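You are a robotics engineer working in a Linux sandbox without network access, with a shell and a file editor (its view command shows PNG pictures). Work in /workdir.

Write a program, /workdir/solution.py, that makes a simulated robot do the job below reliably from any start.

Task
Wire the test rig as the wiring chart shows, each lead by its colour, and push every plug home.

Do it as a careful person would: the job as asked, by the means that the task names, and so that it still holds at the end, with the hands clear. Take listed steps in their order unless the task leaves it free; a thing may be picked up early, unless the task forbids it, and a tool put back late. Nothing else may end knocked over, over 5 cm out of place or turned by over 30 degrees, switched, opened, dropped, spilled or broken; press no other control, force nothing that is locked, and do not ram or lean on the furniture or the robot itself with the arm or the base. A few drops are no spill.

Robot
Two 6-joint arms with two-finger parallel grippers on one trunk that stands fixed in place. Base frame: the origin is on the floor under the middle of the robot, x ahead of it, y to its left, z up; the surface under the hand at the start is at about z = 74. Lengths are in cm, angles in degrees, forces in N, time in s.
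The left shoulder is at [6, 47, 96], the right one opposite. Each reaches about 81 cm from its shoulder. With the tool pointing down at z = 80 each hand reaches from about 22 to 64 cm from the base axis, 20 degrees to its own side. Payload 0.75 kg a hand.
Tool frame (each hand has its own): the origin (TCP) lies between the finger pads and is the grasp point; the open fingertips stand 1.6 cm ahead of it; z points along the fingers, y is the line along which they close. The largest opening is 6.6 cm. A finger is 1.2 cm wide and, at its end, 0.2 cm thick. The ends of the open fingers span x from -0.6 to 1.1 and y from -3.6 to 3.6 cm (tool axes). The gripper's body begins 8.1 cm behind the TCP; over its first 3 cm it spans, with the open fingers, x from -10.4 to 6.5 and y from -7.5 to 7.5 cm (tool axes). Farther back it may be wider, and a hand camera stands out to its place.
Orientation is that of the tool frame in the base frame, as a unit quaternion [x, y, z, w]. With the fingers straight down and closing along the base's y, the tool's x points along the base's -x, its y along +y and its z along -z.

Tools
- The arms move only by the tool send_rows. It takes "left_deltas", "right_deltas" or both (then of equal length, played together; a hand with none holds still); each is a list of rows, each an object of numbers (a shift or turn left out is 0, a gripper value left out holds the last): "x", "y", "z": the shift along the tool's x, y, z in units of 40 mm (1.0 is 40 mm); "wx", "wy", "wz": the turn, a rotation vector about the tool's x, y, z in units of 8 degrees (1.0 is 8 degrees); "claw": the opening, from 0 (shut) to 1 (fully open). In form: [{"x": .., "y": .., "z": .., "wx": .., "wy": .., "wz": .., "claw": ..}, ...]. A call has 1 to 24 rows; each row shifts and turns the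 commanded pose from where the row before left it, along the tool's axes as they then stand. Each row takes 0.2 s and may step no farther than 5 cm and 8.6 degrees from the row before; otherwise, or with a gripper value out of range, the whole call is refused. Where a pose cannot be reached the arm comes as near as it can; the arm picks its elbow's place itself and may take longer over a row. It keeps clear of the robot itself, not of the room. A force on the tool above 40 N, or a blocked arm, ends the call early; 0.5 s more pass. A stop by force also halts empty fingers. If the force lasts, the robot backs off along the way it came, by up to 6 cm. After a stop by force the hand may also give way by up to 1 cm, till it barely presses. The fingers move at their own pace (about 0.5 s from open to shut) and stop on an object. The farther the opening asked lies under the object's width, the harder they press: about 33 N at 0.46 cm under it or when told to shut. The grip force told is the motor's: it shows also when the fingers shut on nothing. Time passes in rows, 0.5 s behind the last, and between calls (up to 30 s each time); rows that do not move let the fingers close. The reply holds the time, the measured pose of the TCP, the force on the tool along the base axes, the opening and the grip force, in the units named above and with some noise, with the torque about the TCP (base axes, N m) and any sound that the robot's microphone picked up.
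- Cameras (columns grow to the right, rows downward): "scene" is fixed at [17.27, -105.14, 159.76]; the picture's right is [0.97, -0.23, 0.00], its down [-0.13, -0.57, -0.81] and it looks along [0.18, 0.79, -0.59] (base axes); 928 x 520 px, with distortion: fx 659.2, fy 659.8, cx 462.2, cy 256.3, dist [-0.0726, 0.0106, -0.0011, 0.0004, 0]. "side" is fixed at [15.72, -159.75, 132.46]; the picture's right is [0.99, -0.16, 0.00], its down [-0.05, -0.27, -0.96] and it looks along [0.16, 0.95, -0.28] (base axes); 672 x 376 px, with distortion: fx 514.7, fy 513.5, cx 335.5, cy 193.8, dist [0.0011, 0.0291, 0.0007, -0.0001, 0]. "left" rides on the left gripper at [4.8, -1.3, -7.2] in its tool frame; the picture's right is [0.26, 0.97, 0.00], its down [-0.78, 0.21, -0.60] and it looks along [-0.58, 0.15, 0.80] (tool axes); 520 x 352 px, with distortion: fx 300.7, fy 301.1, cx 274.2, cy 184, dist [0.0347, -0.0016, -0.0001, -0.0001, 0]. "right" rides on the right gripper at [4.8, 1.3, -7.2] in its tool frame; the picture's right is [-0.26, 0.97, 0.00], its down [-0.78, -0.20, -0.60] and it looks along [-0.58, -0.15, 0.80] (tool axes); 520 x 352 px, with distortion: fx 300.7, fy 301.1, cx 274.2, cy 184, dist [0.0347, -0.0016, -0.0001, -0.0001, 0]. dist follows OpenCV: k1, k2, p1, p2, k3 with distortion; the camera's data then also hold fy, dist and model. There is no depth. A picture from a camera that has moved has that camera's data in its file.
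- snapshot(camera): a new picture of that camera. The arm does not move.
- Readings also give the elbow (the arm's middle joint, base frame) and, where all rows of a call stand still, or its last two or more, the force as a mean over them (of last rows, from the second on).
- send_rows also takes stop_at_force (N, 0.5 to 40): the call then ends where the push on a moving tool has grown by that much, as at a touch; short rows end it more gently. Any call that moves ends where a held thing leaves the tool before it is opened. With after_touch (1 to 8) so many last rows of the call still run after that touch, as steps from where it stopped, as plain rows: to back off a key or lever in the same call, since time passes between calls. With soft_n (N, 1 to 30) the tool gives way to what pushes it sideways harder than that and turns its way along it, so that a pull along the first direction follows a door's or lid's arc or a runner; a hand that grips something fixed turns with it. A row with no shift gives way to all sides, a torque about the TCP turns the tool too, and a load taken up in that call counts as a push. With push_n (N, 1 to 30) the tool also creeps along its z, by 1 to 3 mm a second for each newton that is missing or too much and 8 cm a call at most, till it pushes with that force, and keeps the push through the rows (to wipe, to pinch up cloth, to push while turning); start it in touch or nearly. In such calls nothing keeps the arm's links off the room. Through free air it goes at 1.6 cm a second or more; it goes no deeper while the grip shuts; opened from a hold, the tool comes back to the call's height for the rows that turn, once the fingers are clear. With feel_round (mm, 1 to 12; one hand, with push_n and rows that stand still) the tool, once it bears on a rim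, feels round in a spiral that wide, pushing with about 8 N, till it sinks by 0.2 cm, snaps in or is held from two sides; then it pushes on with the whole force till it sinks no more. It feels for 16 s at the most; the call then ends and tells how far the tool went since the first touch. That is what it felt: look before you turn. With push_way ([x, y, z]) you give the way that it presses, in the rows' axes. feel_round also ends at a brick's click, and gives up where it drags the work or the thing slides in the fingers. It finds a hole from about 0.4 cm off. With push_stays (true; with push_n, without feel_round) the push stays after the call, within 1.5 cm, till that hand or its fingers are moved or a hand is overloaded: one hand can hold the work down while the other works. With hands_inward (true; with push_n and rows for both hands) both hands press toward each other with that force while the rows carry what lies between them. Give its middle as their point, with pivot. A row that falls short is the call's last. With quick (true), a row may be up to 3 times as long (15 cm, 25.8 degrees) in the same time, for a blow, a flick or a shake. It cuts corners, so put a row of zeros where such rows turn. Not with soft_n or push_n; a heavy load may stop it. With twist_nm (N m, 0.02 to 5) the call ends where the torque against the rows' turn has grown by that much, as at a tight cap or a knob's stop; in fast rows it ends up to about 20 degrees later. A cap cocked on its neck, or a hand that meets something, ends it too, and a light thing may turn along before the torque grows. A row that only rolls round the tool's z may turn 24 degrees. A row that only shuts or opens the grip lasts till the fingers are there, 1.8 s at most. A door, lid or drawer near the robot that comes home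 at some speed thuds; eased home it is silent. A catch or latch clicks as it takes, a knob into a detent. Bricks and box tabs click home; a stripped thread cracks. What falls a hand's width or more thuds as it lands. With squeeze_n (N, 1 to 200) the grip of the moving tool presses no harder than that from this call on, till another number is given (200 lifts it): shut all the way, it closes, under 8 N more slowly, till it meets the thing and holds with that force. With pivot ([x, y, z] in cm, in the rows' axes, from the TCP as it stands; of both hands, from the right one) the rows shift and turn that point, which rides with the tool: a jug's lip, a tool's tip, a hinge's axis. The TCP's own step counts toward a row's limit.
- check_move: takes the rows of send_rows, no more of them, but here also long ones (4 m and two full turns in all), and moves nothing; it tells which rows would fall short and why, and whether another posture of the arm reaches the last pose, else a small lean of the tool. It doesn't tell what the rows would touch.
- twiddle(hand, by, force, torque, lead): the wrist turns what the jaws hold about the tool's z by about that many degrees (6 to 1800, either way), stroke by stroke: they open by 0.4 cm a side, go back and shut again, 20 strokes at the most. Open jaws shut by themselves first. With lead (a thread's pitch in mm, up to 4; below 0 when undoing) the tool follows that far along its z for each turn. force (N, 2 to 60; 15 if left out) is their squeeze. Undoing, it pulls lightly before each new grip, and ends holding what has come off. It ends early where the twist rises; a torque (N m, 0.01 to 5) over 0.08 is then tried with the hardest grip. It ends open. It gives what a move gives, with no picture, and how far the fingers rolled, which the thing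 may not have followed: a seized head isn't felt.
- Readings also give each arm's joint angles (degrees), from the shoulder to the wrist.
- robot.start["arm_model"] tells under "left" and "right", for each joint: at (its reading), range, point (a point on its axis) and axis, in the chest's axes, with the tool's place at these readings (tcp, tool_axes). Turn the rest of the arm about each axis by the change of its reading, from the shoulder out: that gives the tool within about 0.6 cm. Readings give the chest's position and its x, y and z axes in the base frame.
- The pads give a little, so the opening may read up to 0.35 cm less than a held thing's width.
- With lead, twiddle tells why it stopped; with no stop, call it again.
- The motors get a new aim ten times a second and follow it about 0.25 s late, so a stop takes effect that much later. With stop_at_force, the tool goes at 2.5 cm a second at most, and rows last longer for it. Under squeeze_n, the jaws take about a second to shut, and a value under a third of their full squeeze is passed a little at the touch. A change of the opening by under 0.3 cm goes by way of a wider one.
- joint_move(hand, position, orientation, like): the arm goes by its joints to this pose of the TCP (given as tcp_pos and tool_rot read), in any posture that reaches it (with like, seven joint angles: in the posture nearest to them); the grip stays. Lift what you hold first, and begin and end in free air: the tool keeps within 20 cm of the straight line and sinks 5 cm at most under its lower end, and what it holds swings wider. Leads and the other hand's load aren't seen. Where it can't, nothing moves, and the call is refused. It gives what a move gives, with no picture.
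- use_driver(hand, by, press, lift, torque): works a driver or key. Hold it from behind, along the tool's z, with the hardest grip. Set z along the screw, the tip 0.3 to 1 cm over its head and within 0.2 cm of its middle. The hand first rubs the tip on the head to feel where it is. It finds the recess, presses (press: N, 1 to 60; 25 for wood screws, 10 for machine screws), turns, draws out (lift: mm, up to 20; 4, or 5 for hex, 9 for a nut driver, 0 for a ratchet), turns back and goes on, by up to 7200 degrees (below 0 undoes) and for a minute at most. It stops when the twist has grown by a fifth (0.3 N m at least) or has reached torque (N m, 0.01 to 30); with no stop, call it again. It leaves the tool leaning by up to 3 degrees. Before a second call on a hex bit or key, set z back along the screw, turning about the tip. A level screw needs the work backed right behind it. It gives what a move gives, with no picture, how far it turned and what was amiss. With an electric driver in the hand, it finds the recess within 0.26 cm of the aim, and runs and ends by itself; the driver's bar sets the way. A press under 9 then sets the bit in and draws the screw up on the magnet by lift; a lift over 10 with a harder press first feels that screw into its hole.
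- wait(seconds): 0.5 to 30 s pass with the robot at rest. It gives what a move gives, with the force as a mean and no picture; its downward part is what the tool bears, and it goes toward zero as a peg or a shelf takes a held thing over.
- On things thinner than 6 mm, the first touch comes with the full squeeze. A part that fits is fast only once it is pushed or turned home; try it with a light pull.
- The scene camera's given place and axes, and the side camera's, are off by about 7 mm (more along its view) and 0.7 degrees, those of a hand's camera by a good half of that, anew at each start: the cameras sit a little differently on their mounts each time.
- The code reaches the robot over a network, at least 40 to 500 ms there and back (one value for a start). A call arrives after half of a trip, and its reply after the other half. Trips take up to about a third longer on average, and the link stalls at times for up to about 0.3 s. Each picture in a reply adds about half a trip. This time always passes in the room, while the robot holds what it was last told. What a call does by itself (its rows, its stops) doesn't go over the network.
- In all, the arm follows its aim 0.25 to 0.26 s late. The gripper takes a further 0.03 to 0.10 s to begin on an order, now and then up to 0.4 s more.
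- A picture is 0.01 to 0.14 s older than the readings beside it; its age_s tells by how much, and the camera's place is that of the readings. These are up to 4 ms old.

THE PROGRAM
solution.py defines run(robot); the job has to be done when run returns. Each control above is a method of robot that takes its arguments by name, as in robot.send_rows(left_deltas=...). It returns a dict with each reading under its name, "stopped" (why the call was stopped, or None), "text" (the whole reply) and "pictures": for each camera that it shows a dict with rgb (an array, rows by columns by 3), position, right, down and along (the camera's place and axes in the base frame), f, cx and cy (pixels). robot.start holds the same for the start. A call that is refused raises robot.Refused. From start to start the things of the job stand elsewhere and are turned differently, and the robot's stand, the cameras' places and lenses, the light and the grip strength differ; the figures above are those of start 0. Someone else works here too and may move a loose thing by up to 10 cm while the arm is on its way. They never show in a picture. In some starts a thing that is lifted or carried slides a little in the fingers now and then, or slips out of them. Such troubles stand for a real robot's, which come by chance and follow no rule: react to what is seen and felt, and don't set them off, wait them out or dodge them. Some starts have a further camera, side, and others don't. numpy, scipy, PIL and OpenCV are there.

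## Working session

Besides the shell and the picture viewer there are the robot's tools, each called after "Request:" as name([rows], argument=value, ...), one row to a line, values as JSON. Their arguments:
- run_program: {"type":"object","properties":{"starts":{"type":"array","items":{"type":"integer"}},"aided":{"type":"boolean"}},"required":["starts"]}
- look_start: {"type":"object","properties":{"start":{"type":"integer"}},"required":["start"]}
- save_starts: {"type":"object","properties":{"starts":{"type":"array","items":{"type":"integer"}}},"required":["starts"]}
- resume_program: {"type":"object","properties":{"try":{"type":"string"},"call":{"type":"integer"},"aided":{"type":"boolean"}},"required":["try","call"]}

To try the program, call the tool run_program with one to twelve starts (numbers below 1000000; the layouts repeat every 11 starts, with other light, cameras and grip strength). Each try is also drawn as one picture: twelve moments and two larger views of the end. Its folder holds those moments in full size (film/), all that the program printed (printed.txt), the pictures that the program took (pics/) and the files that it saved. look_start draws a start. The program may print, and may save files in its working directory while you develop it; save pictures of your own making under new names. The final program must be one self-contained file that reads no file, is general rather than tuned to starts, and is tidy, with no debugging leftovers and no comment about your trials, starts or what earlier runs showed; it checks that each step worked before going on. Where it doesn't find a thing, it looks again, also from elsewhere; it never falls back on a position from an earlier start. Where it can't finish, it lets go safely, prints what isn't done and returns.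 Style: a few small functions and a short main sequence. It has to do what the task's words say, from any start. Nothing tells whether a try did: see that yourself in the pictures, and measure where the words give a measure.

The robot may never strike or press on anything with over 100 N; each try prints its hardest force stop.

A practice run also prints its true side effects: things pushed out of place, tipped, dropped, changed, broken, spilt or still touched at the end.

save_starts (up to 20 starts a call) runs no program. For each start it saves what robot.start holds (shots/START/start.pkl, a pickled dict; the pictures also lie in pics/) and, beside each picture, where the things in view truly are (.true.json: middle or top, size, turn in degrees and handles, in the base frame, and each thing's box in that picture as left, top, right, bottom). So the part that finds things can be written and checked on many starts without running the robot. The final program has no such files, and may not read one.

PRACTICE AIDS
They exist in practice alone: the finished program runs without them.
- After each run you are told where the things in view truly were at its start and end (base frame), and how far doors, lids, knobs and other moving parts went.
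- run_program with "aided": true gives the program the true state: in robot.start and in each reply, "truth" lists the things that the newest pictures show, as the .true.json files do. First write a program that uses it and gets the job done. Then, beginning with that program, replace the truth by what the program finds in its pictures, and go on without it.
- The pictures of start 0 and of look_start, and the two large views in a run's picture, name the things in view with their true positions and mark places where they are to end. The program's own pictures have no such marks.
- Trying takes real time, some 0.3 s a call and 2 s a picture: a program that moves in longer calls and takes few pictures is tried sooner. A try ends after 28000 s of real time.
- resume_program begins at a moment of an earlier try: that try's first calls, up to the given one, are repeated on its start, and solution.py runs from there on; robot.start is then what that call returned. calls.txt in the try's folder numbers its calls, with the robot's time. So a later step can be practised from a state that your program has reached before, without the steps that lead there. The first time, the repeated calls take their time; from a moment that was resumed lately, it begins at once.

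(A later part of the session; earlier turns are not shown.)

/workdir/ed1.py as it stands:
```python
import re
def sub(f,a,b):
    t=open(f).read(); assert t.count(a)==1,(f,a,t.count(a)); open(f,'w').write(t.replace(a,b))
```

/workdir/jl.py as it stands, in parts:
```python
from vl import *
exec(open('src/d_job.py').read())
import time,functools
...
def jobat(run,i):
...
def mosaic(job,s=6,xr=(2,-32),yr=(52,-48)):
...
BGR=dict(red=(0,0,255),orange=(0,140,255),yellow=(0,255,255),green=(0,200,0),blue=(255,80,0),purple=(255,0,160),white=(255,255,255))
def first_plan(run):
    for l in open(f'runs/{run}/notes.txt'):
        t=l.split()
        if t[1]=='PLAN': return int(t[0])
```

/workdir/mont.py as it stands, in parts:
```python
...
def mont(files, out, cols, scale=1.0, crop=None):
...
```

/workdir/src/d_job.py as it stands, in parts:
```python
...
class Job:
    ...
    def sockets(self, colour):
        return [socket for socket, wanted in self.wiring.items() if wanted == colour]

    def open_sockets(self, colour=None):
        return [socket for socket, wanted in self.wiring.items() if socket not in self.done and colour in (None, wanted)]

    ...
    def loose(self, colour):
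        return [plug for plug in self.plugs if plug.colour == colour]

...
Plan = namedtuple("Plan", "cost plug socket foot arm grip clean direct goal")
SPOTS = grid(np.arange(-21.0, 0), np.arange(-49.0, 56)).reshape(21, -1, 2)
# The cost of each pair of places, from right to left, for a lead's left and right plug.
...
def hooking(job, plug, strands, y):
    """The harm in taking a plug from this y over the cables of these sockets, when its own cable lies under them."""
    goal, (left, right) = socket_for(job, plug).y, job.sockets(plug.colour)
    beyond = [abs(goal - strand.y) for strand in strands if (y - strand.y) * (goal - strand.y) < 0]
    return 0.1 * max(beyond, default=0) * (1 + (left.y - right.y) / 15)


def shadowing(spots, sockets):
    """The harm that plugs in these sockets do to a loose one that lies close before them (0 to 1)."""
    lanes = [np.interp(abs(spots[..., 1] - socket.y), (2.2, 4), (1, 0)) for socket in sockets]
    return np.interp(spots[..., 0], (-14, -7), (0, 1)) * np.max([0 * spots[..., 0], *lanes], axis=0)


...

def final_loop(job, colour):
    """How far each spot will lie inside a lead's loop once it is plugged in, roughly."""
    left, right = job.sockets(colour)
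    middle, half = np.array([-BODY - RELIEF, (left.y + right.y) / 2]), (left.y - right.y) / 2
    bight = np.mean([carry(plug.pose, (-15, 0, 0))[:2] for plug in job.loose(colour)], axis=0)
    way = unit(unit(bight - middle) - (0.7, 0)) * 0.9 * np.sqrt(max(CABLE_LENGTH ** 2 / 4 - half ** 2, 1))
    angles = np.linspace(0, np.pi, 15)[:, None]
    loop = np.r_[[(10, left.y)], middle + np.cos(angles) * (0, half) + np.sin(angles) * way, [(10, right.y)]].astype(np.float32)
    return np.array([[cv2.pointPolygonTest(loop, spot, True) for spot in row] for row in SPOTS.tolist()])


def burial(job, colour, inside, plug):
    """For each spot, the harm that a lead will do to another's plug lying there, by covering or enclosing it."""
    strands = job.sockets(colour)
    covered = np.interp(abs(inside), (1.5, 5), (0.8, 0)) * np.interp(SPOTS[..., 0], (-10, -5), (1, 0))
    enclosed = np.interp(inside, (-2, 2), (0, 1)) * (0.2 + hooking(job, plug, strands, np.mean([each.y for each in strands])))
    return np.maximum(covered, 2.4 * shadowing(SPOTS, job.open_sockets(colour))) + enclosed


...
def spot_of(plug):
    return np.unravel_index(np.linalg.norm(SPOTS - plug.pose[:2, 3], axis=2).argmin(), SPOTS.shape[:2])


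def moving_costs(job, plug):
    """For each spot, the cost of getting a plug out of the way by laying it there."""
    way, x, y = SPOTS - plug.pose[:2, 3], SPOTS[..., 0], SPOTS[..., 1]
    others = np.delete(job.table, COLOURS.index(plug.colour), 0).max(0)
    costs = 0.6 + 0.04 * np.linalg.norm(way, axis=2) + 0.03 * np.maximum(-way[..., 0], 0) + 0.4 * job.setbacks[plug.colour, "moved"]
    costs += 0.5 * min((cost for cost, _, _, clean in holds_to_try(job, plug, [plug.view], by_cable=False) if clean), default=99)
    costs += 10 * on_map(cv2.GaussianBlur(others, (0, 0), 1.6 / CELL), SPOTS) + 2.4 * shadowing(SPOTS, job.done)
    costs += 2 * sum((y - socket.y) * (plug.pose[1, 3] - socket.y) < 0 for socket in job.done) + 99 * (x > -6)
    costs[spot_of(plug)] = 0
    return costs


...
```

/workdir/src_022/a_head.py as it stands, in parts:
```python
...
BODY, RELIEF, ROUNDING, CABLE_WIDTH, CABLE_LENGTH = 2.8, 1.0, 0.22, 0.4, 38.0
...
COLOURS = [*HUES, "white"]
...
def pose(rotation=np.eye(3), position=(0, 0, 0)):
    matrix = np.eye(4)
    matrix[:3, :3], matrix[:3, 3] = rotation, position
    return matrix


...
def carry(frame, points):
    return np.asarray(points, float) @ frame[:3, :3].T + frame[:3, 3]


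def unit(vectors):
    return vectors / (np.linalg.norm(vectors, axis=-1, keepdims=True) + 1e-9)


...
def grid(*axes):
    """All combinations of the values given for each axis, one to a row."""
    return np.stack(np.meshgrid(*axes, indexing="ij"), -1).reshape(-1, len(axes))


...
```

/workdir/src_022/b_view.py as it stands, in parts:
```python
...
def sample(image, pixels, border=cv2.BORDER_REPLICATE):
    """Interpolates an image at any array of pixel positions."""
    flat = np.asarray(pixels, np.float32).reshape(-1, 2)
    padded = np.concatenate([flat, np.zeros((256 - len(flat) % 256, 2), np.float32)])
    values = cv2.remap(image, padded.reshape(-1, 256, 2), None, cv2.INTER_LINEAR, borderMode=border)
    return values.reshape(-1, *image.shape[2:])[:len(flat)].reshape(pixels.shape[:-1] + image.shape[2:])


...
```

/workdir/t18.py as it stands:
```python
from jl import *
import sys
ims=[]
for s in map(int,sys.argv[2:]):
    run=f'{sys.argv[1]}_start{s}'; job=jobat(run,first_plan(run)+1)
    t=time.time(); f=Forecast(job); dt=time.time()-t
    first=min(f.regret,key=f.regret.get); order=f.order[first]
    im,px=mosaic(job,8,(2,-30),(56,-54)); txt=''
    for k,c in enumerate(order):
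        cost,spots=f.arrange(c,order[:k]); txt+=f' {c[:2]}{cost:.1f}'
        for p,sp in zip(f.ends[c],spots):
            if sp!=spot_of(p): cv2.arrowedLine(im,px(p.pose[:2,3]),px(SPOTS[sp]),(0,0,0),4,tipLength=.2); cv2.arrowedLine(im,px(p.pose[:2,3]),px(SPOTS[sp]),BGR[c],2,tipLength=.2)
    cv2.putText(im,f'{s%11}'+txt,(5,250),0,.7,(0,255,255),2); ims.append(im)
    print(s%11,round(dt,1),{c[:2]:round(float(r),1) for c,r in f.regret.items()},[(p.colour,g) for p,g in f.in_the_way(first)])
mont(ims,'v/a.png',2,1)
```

View /workdir/v/a.png

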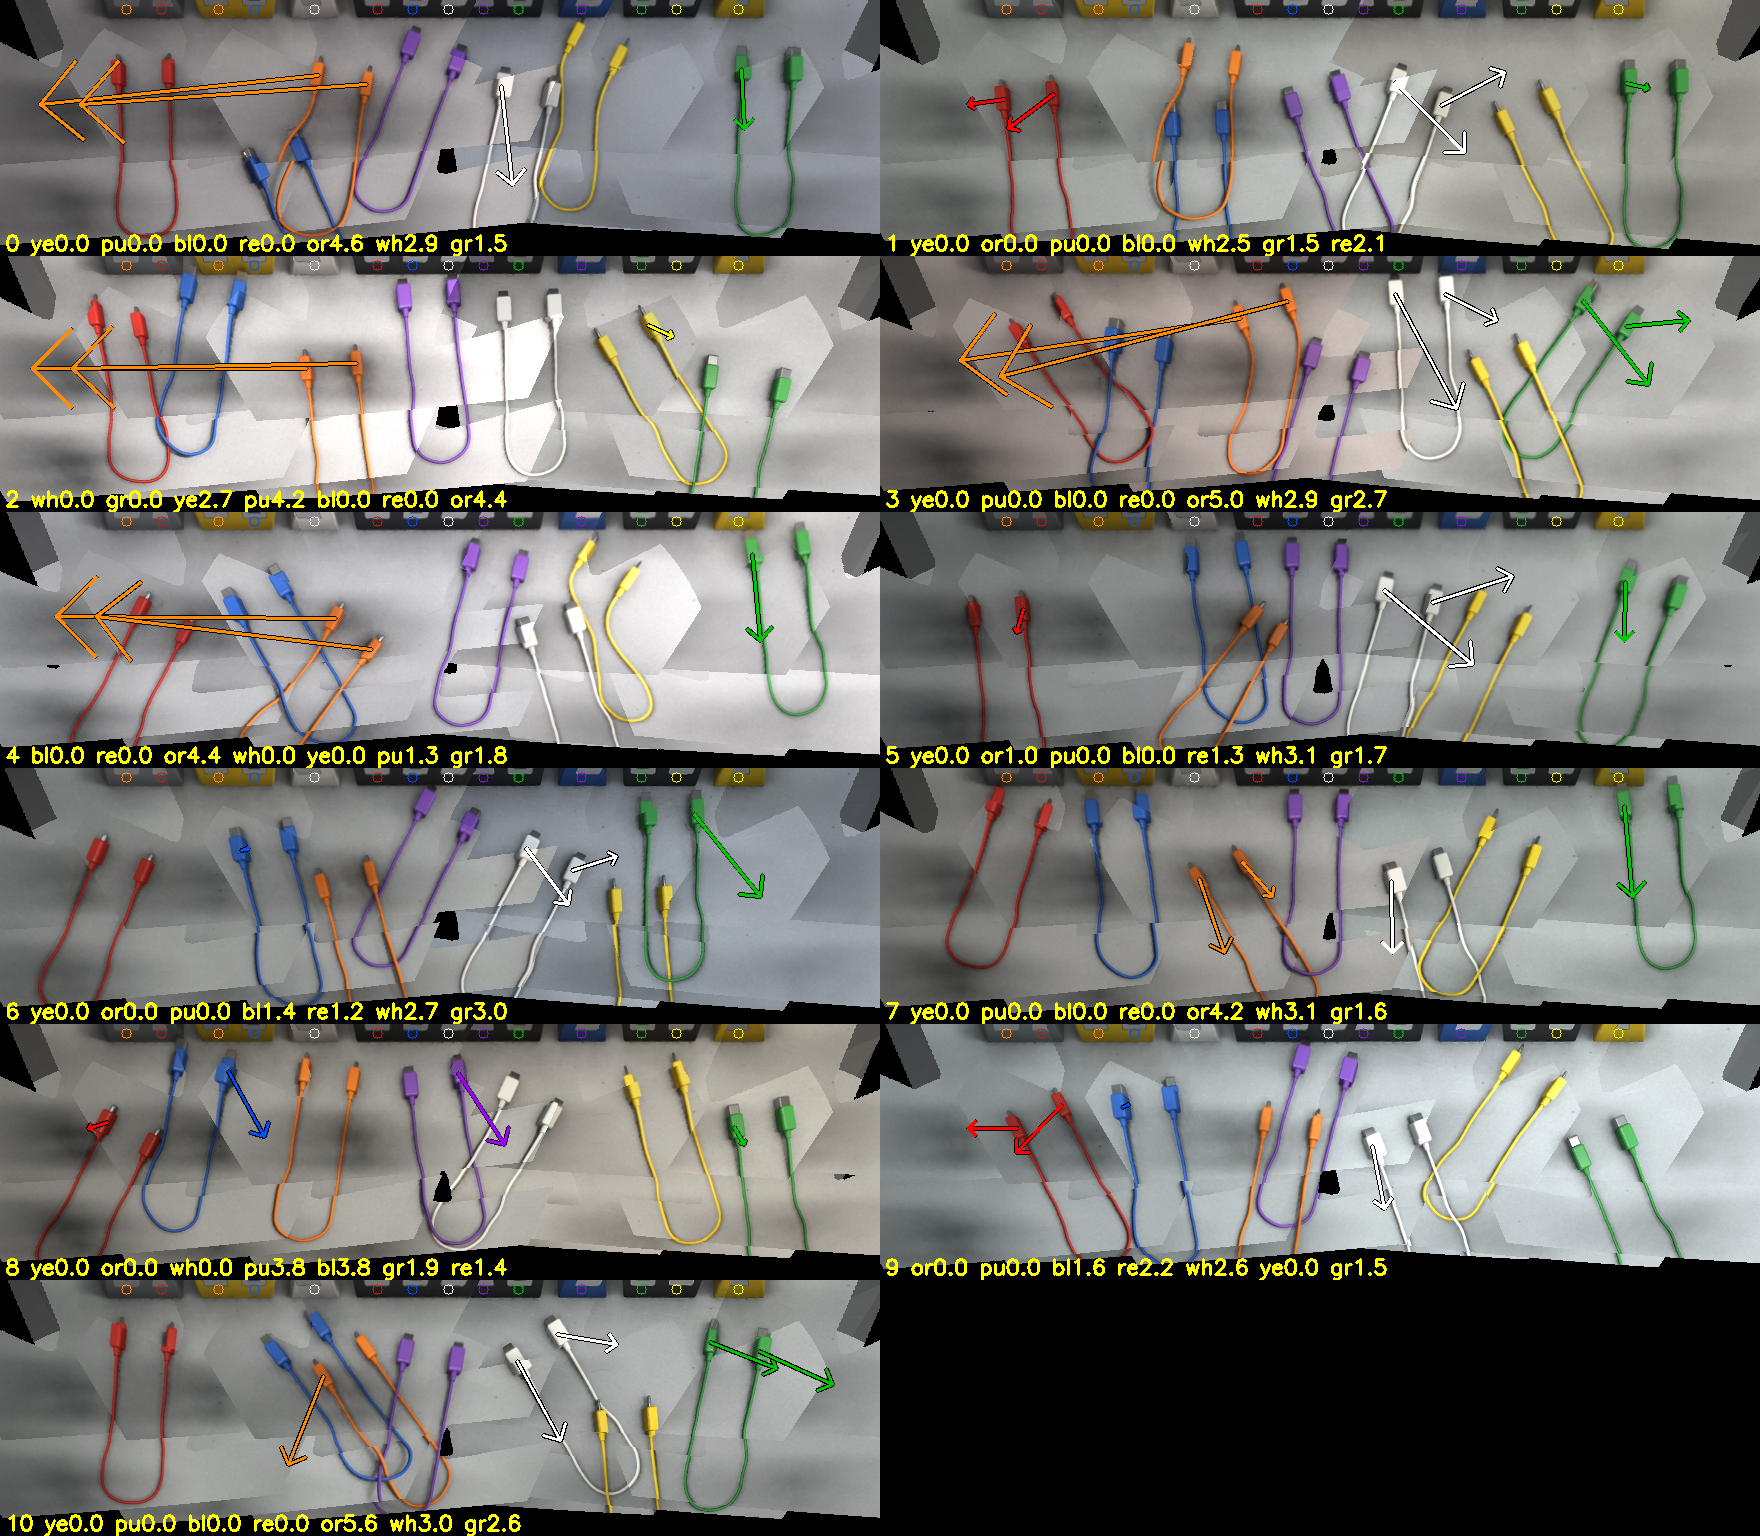

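```bash
cd /workdir && cat > e4.py <<'E'
from ed1 import sub
J='src/d_job.py'
sub(J,'SPOTS = grid(np.arange(-21.0, 0), np.arange(-49.0, 56)).reshape(21, -1, 2)','SPOTS = grid(np.arange(-28.0, 0), np.arange(-49.0, 56)).reshape(28, -1, 2)')
sub(J,'''    bight = np.mean([carry(plug.pose, (-15, 0, 0))[:2] for plug in job.loose(colour)], axis=0)
    way = unit(unit(bight - middle) - (0.7, 0))''','''    way = unit(unit(bight(job, colour) - middle) - (0.7, 0))''')
sub(J,'''def final_loop(job, colour):''','''def bight(job, colour):
    """Roughly where the middle of a loose lead lies."""
    return np.mean([carry(plug.pose, (-17, 0, 0))[:2] for plug in job.loose(colour)], axis=0)


def final_loop(job, colour):''')
sub(J,'for row in SPOTS.tolist()])','for row in SPOTS.tolist()], np.float32)')
sub(J,'''    enclosed = np.interp(inside, (-2, 2), (0, 1)) * (0.2 + hooking(job, plug, strands, np.mean([each.y for each in strands])))
    return np.maximum(covered, 2.4 * shadowing(SPOTS, job.open_sockets(colour))) + enclosed
''','''    tails = SPOTS + np.multiply.outer((0, 4, 8), unit(bight(job, plug.colour) - plug.pose[:2, 3] + 0.5 * (plug.pose[:2, 3] - SPOTS)))
    enclosed = np.interp(sample(inside, (tails - SPOTS[0, 0])[..., ::-1]).max(0), (-3, 1), (0, 1))
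    return (np.maximum(covered, 2.4 * shadowing(SPOTS, job.open_sockets(colour)))
            + enclosed * (0.1 + hooking(job, plug, strands, np.mean([socket.y for socket in strands]))))
''')
sub(J,'''    costs = 0.6 + 0.04 * np.linalg.norm(way, axis=2) + 0.03 * np.maximum(-way[..., 0], 0) + 0.4 * job.setbacks[plug.colour, "moved"]
''','''    costs = np.interp(np.linalg.norm(way, axis=2), (2, 3, 12, 20), (2, 0.8, 1.2, 4)) + 0.05 * np.maximum(-way[..., 0], 0)
    costs += 0.4 * job.setbacks[plug.colour, "moved"]
''')
sub(J,'+ 99 * (x > -6)','+ 99 * ((x > -6) | (x < -20) | (costs > 4))')
E
python e4.py && sed -i 's/ + 99 \* ((x > -6) | (x < -20) | (costs > 4))/ + 99 * ((x > -6) | (x < -20))/; s/(2, 3, 12, 20), (2, 0.8, 1.2, 4))/(2, 3, 12, 20, 21), (2, 0.8, 1.2, 3, 99))/' src/d_job.py && python t18.py 022 22 23 24 25 26 27 28 29 30 31 32
```

```text
0 0.7 {'gr': 4.2, 'bl': 3.2, 're': 0.7, 'or': 0.0, 'wh': 4.1, 'ye': 0.0, 'pu': 2.4} [('red', array([-8., 45.]))]
1 0.7 {'re': 1.3, 'gr': 2.3, 'ye': 0.0, 'bl': 5.9, 'wh': 7.9, 'pu': 0.0, 'or': 0.0} [('green', array([-10., -40.]))]
2 0.9 {'gr': 4.5, 're': 4.1, 'ye': 0.3, 'pu': 0.4, 'or': 1.4, 'bl': 0.9, 'wh': 0.0} [('orange', array([-20.,  20.]))]
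3 0.8 {'gr': 4.9, 're': 2.4, 'bl': 1.7, 'pu': 0.0, 'ye': 0.0, 'wh': 4.0, 'or': 0.0} [('white', array([ -6., -26.]))]
4 0.7 {'gr': 7.0, 're': 0.1, 'bl': 0.0, 'pu': 4.4, 'or': 0.0, 'wh': 2.5, 'ye': 1.2} [('red', array([-10.,  46.]))]
5 0.7 {'re': 3.5, 'gr': 2.7, 'wh': 9.4, 'ye': 0.0, 'pu': 1.4, 'bl': 7.3, 'or': 0.0} [('green', array([-14., -37.]))]
6 0.7 {'ye': 0.9, 're': 1.7, 'gr': 1.0, 'bl': 3.3, 'wh': 6.4, 'or': 0.0, 'pu': 1.2} [('blue', array([-6., 24.])), ('red', array([-14.,  39.]))]
7 0.6 {'gr': 1.9, 'wh': 3.2, 'bl': 2.2, 're': 1.2, 'ye': 0.0, 'or': 3.9, 'pu': 0.9} [('green', array([-14., -38.]))]
8 0.6 {'gr': 1.7, 'ye': 0.0, 're': 3.9, 'wh': 4.2, 'pu': 0.0, 'or': 3.5, 'bl': 1.2} [('green', array([-10., -49.]))]
9 0.8 {'gr': 3.5, 'bl': 3.1, 're': 0.0, 'wh': 7.9, 'ye': 0.9, 'pu': 1.5, 'or': 0.0} [('red', array([-11.,  45.]))]
10 0.6 {'gr': 3.1, 'bl': 5.2, 'ye': 0.0, 'wh': 9.3, 'or': 5.4, 're': 1.5, 'pu': 0.0} [('green', array([ -9., -46.]))]
```

View /workdir/v/a.png

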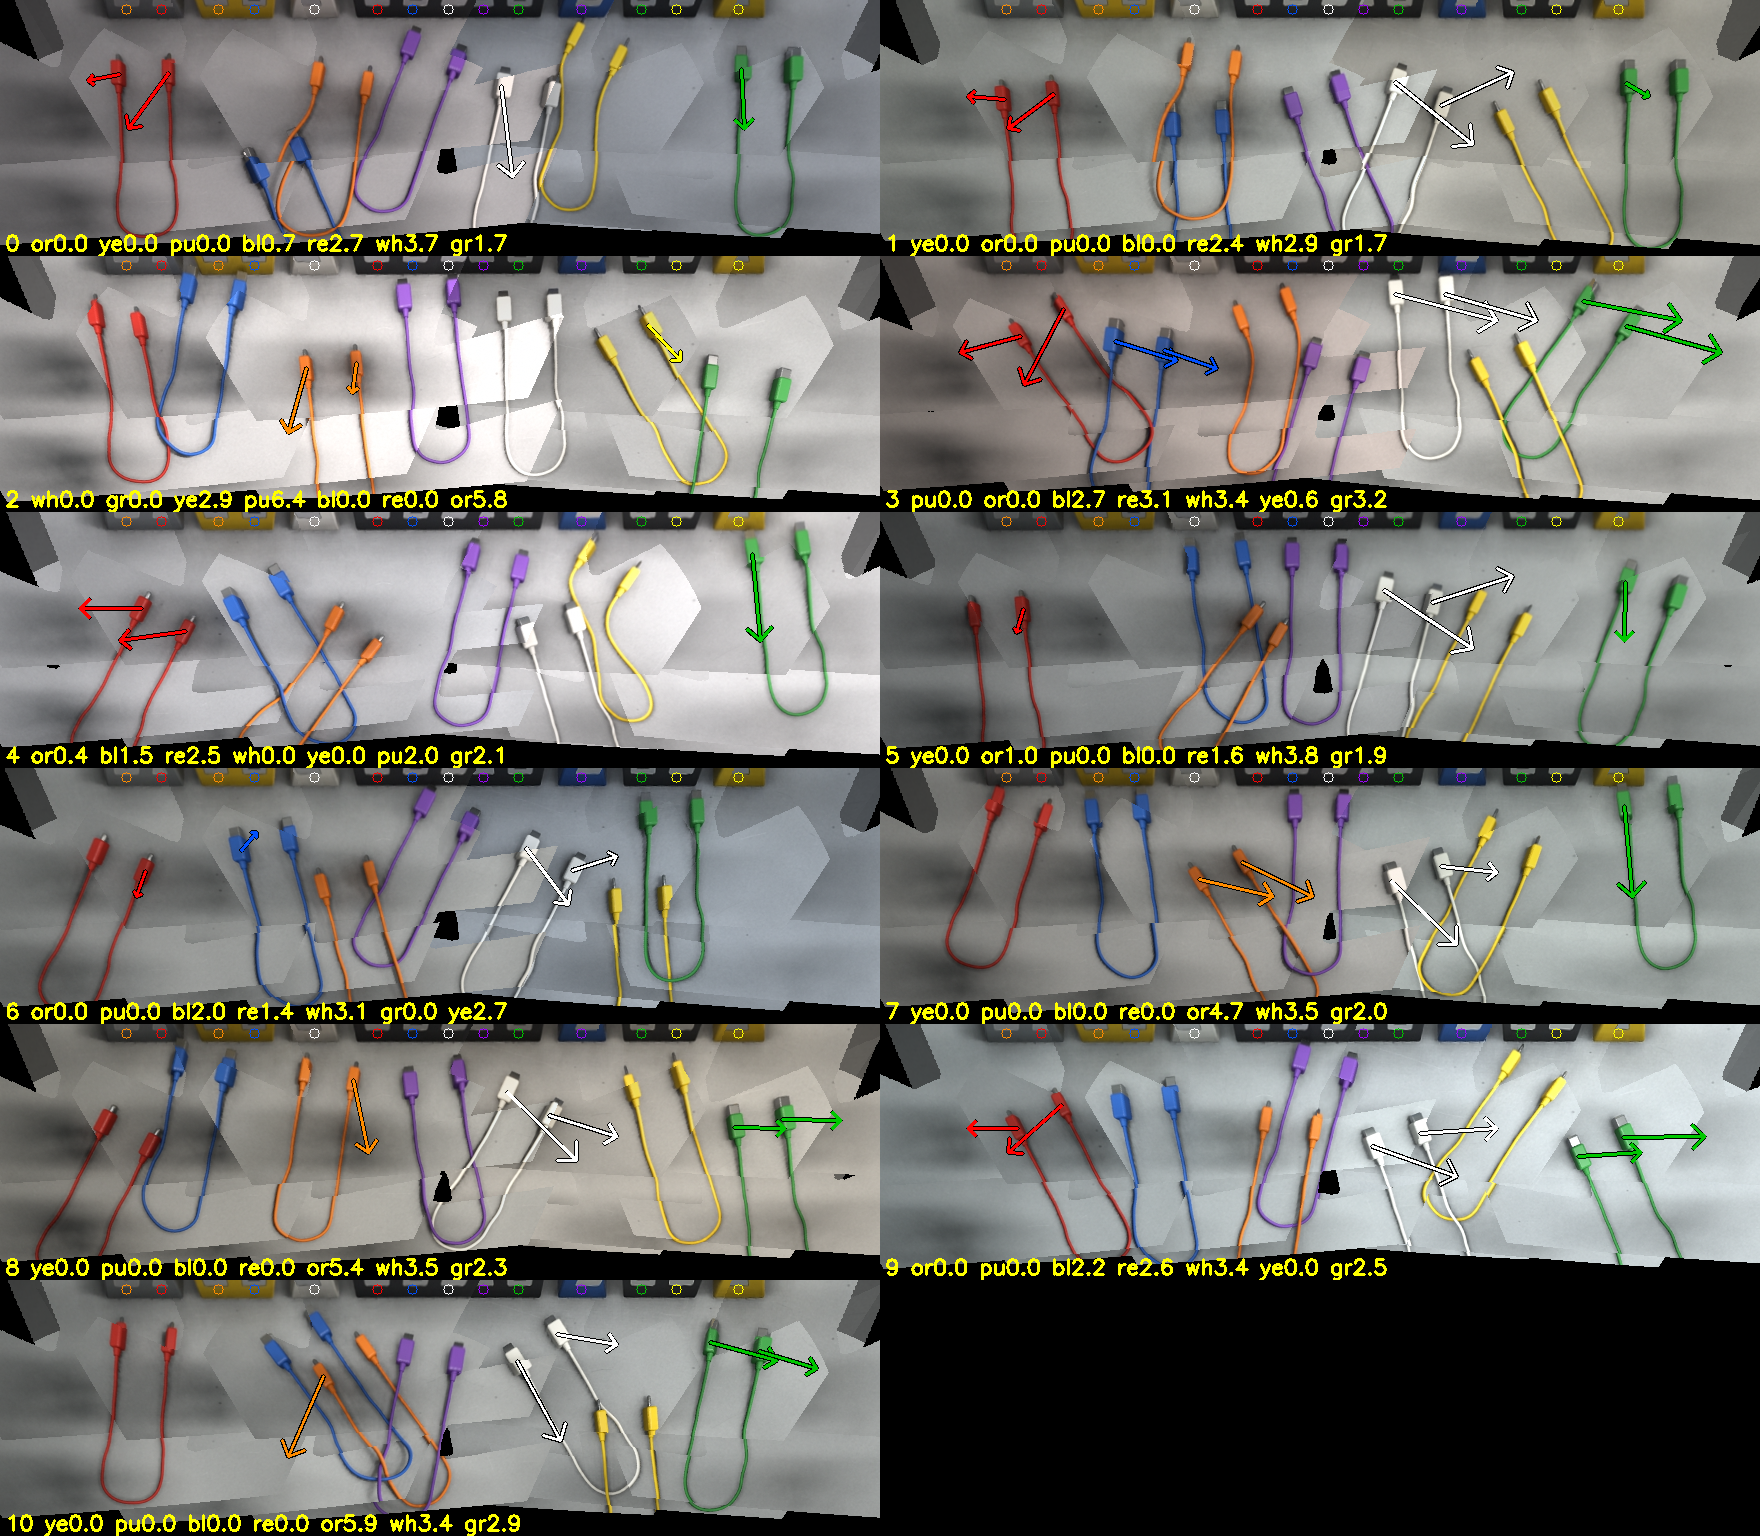

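```bash
cd /workdir && cat > e4.py <<'E'
from ed1 import sub
J='src/d_job.py'
sub(J,'enclosed * (0.1 + hooking(','enclosed * (0.1 + 0.35 * hooking(')
sub(J,'''    costs += 0.4 * job.setbacks[plug.colour, "moved"]
''','''    span = np.max([np.linalg.norm(SPOTS - (-BODY - RELIEF, socket.y), axis=2) for socket in job.sockets(plug.colour)], axis=0)
    costs += 0.4 * job.setbacks[plug.colour, "moved"] + 0.12 * np.maximum(span - max(span[spot_of(plug)], CABLE_LENGTH - 8), 0)
''')
E
python e4.py && python t18.py 022 22 23 24 25 26 27 28 29 30 31 32
```

```text
0 0.6 {'gr': 1.7, 'bl': 2.6, 're': 0.7, 'wh': 2.3, 'or': 2.1, 'ye': 0.0, 'pu': 2.4} [('green', array([-14., -37.]))]
1 0.6 {'gr': 1.4, 'ye': 0.0, 're': 0.0, 'bl': 1.2, 'pu': 0.7, 'wh': 3.8, 'or': 0.2} [('green', array([-10., -40.]))]
2 0.7 {'ye': 0.2, 'gr': 2.9, 're': 4.1, 'pu': 0.0, 'or': 0.5, 'wh': 0.1, 'bl': 1.5} []
3 0.8 {'gr': 2.3, 'pu': 1.0, 'ye': 0.3, 're': 1.4, 'bl': 0.7, 'or': 0.0, 'wh': 1.6} [('blue', array([-14.,  16.])), ('red', array([-14.,  38.]))]
4 0.7 {'gr': 5.4, 'bl': 0.0, 're': 0.1, 'or': 2.2, 'pu': 4.3, 'wh': 2.3, 'ye': 1.2} []
5 0.6 {'re': 2.7, 'gr': 0.5, 'ye': 0.0, 'wh': 4.6, 'bl': 5.0, 'pu': 1.6, 'or': 0.0} [('green', array([-14., -37.]))]
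6 0.7 {'ye': 0.8, 're': 0.7, 'gr': 1.2, 'bl': 2.4, 'wh': 4.0, 'or': 0.0, 'pu': 1.2} [('red', array([-14.,  39.]))]
7 0.8 {'gr': 1.9, 'wh': 2.7, 'bl': 2.2, 'ye': 0.0, 'or': 3.7, 're': 0.6, 'pu': 0.9} [('green', array([-14., -37.]))]
8 0.7 {'gr': 1.1, 're': 3.2, 'ye': 0.0, 'wh': 2.1, 'pu': 0.0, 'or': 2.0, 'bl': 0.3} []
9 0.8 {'gr': 2.8, 'bl': 3.1, 're': 0.0, 'ye': 0.9, 'wh': 5.5, 'pu': 1.5, 'or': 1.3} []
10 0.5 {'gr': 0.6, 'ye': 0.0, 'wh': 4.2, 're': 0.8, 'or': 2.7, 'bl': 4.1, 'pu': 0.0} [('green', array([ -8., -43.]))]
```

View /workdir/v/a.png

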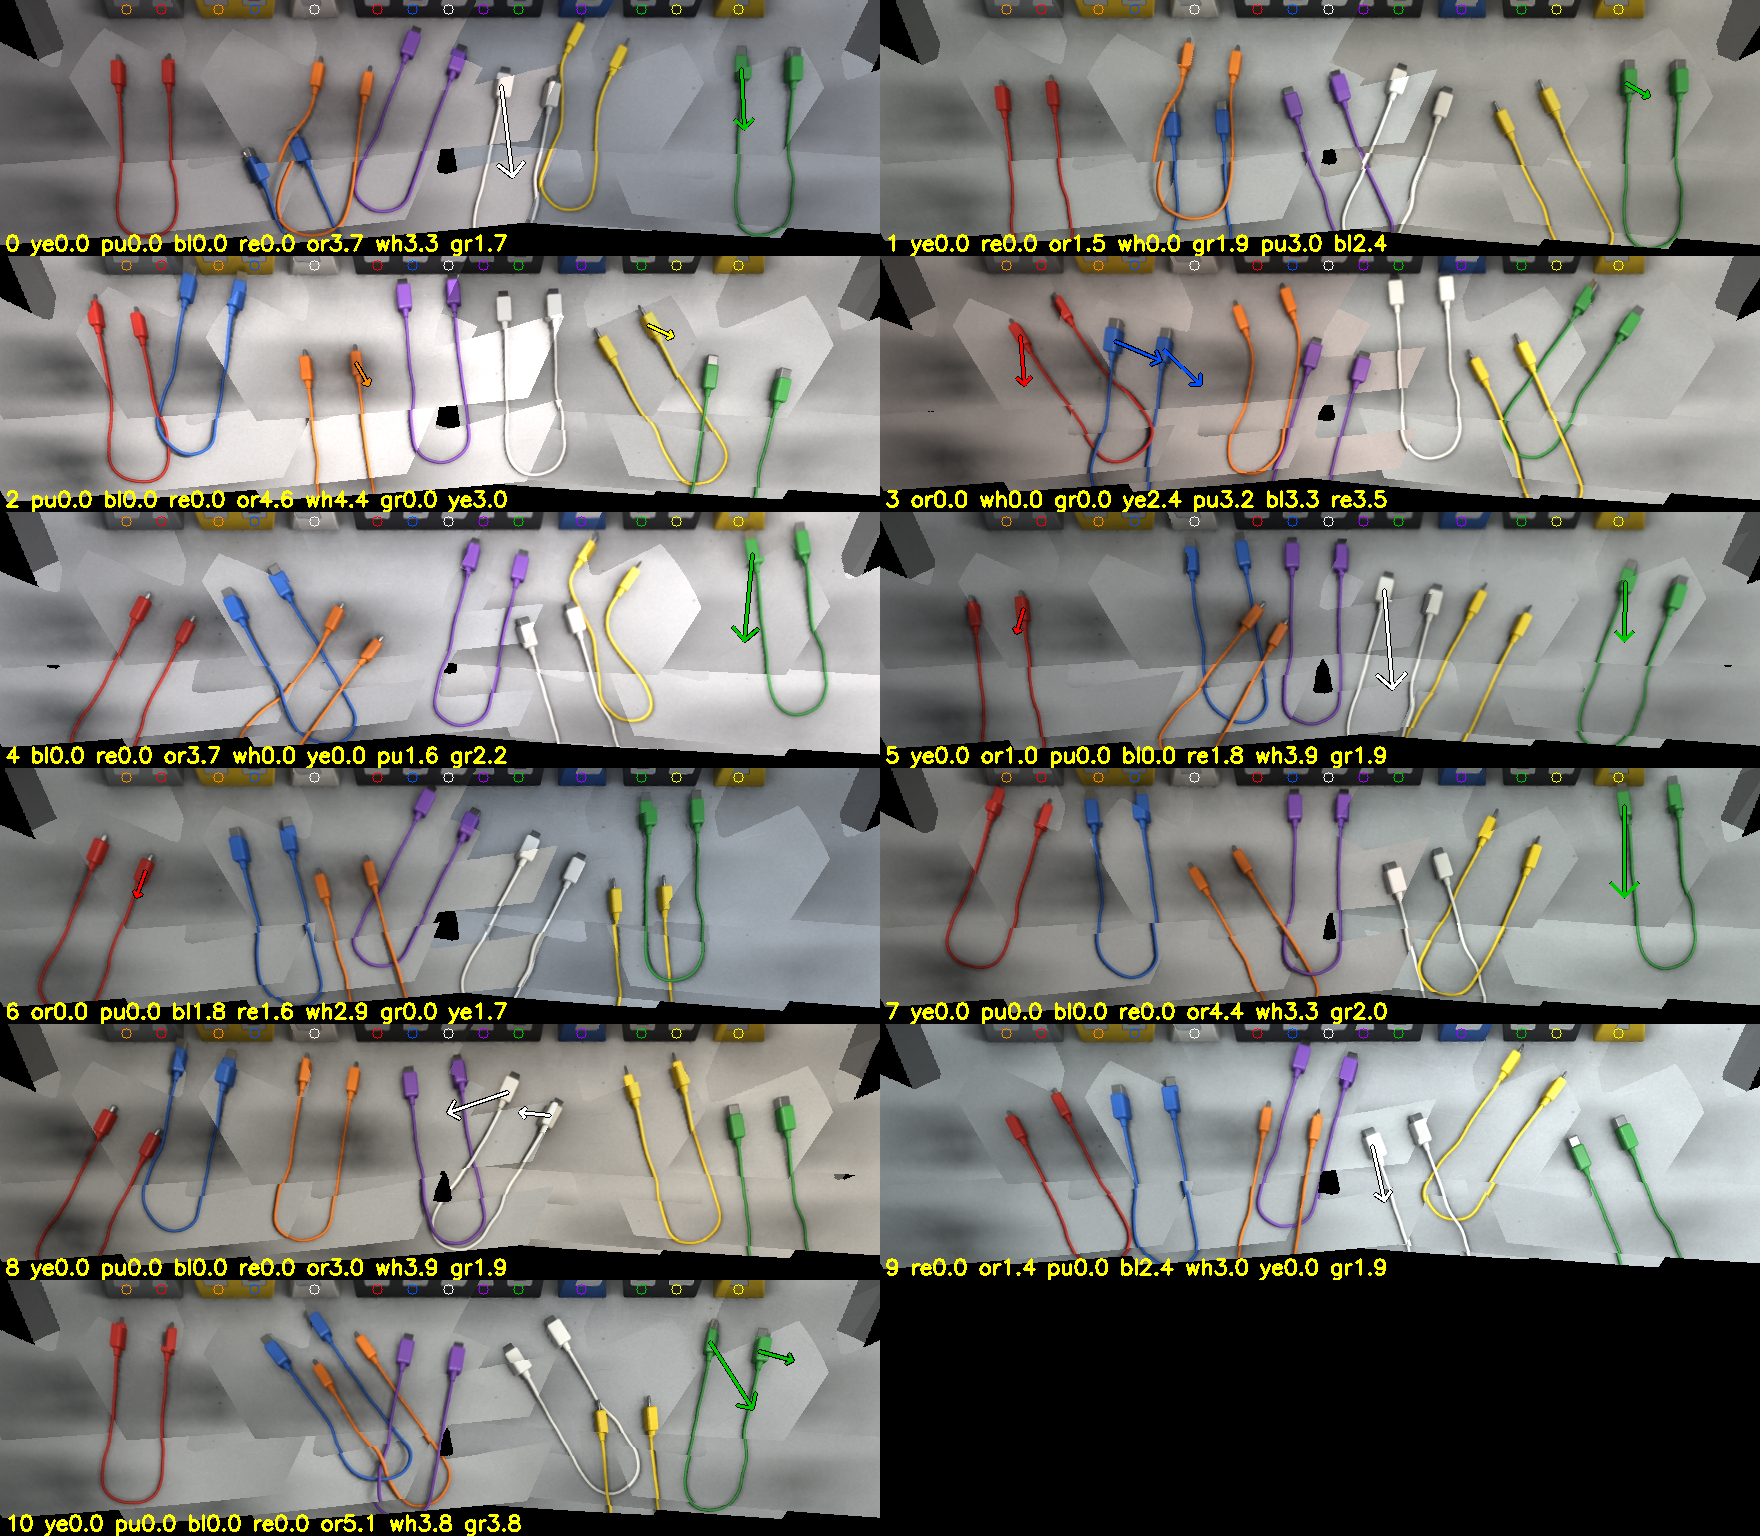

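```bash
cd /workdir && cat > t19.py <<'E'
from jl import *
import sys,re
ims=[]
for s in map(int,sys.argv[2:]):
    run=f'{sys.argv[1]}_start{s}'; job=jobat(run,first_plan(run)+1)
    loops={c:final_loop(job,c) for c in COLOURS if job.loose(c)}
    ins=[int(l.split()[0]) for l in open(f'runs/{run}/notes.txt') if l.split()[1:2]==['PLAN']]
    for k in (6,10):
        j=jobat(run,ins[k]); im,px=mosaic(j,8,(2,-30),(56,-54))
        for c,L in loops.items():
            if not j.open_sockets(c):
                for p in SPOTS[abs(L)<0.5]: cv2.circle(im,px(p),2,(0,0,0),-1); cv2.circle(im,px(p),1,BGR[c],-1)
        ims.append(im)
mont(ims,'v/a.png',2,1)
E
python t19.py 022 22 23 25 27 28 30 31
```

```text
(no output)
```

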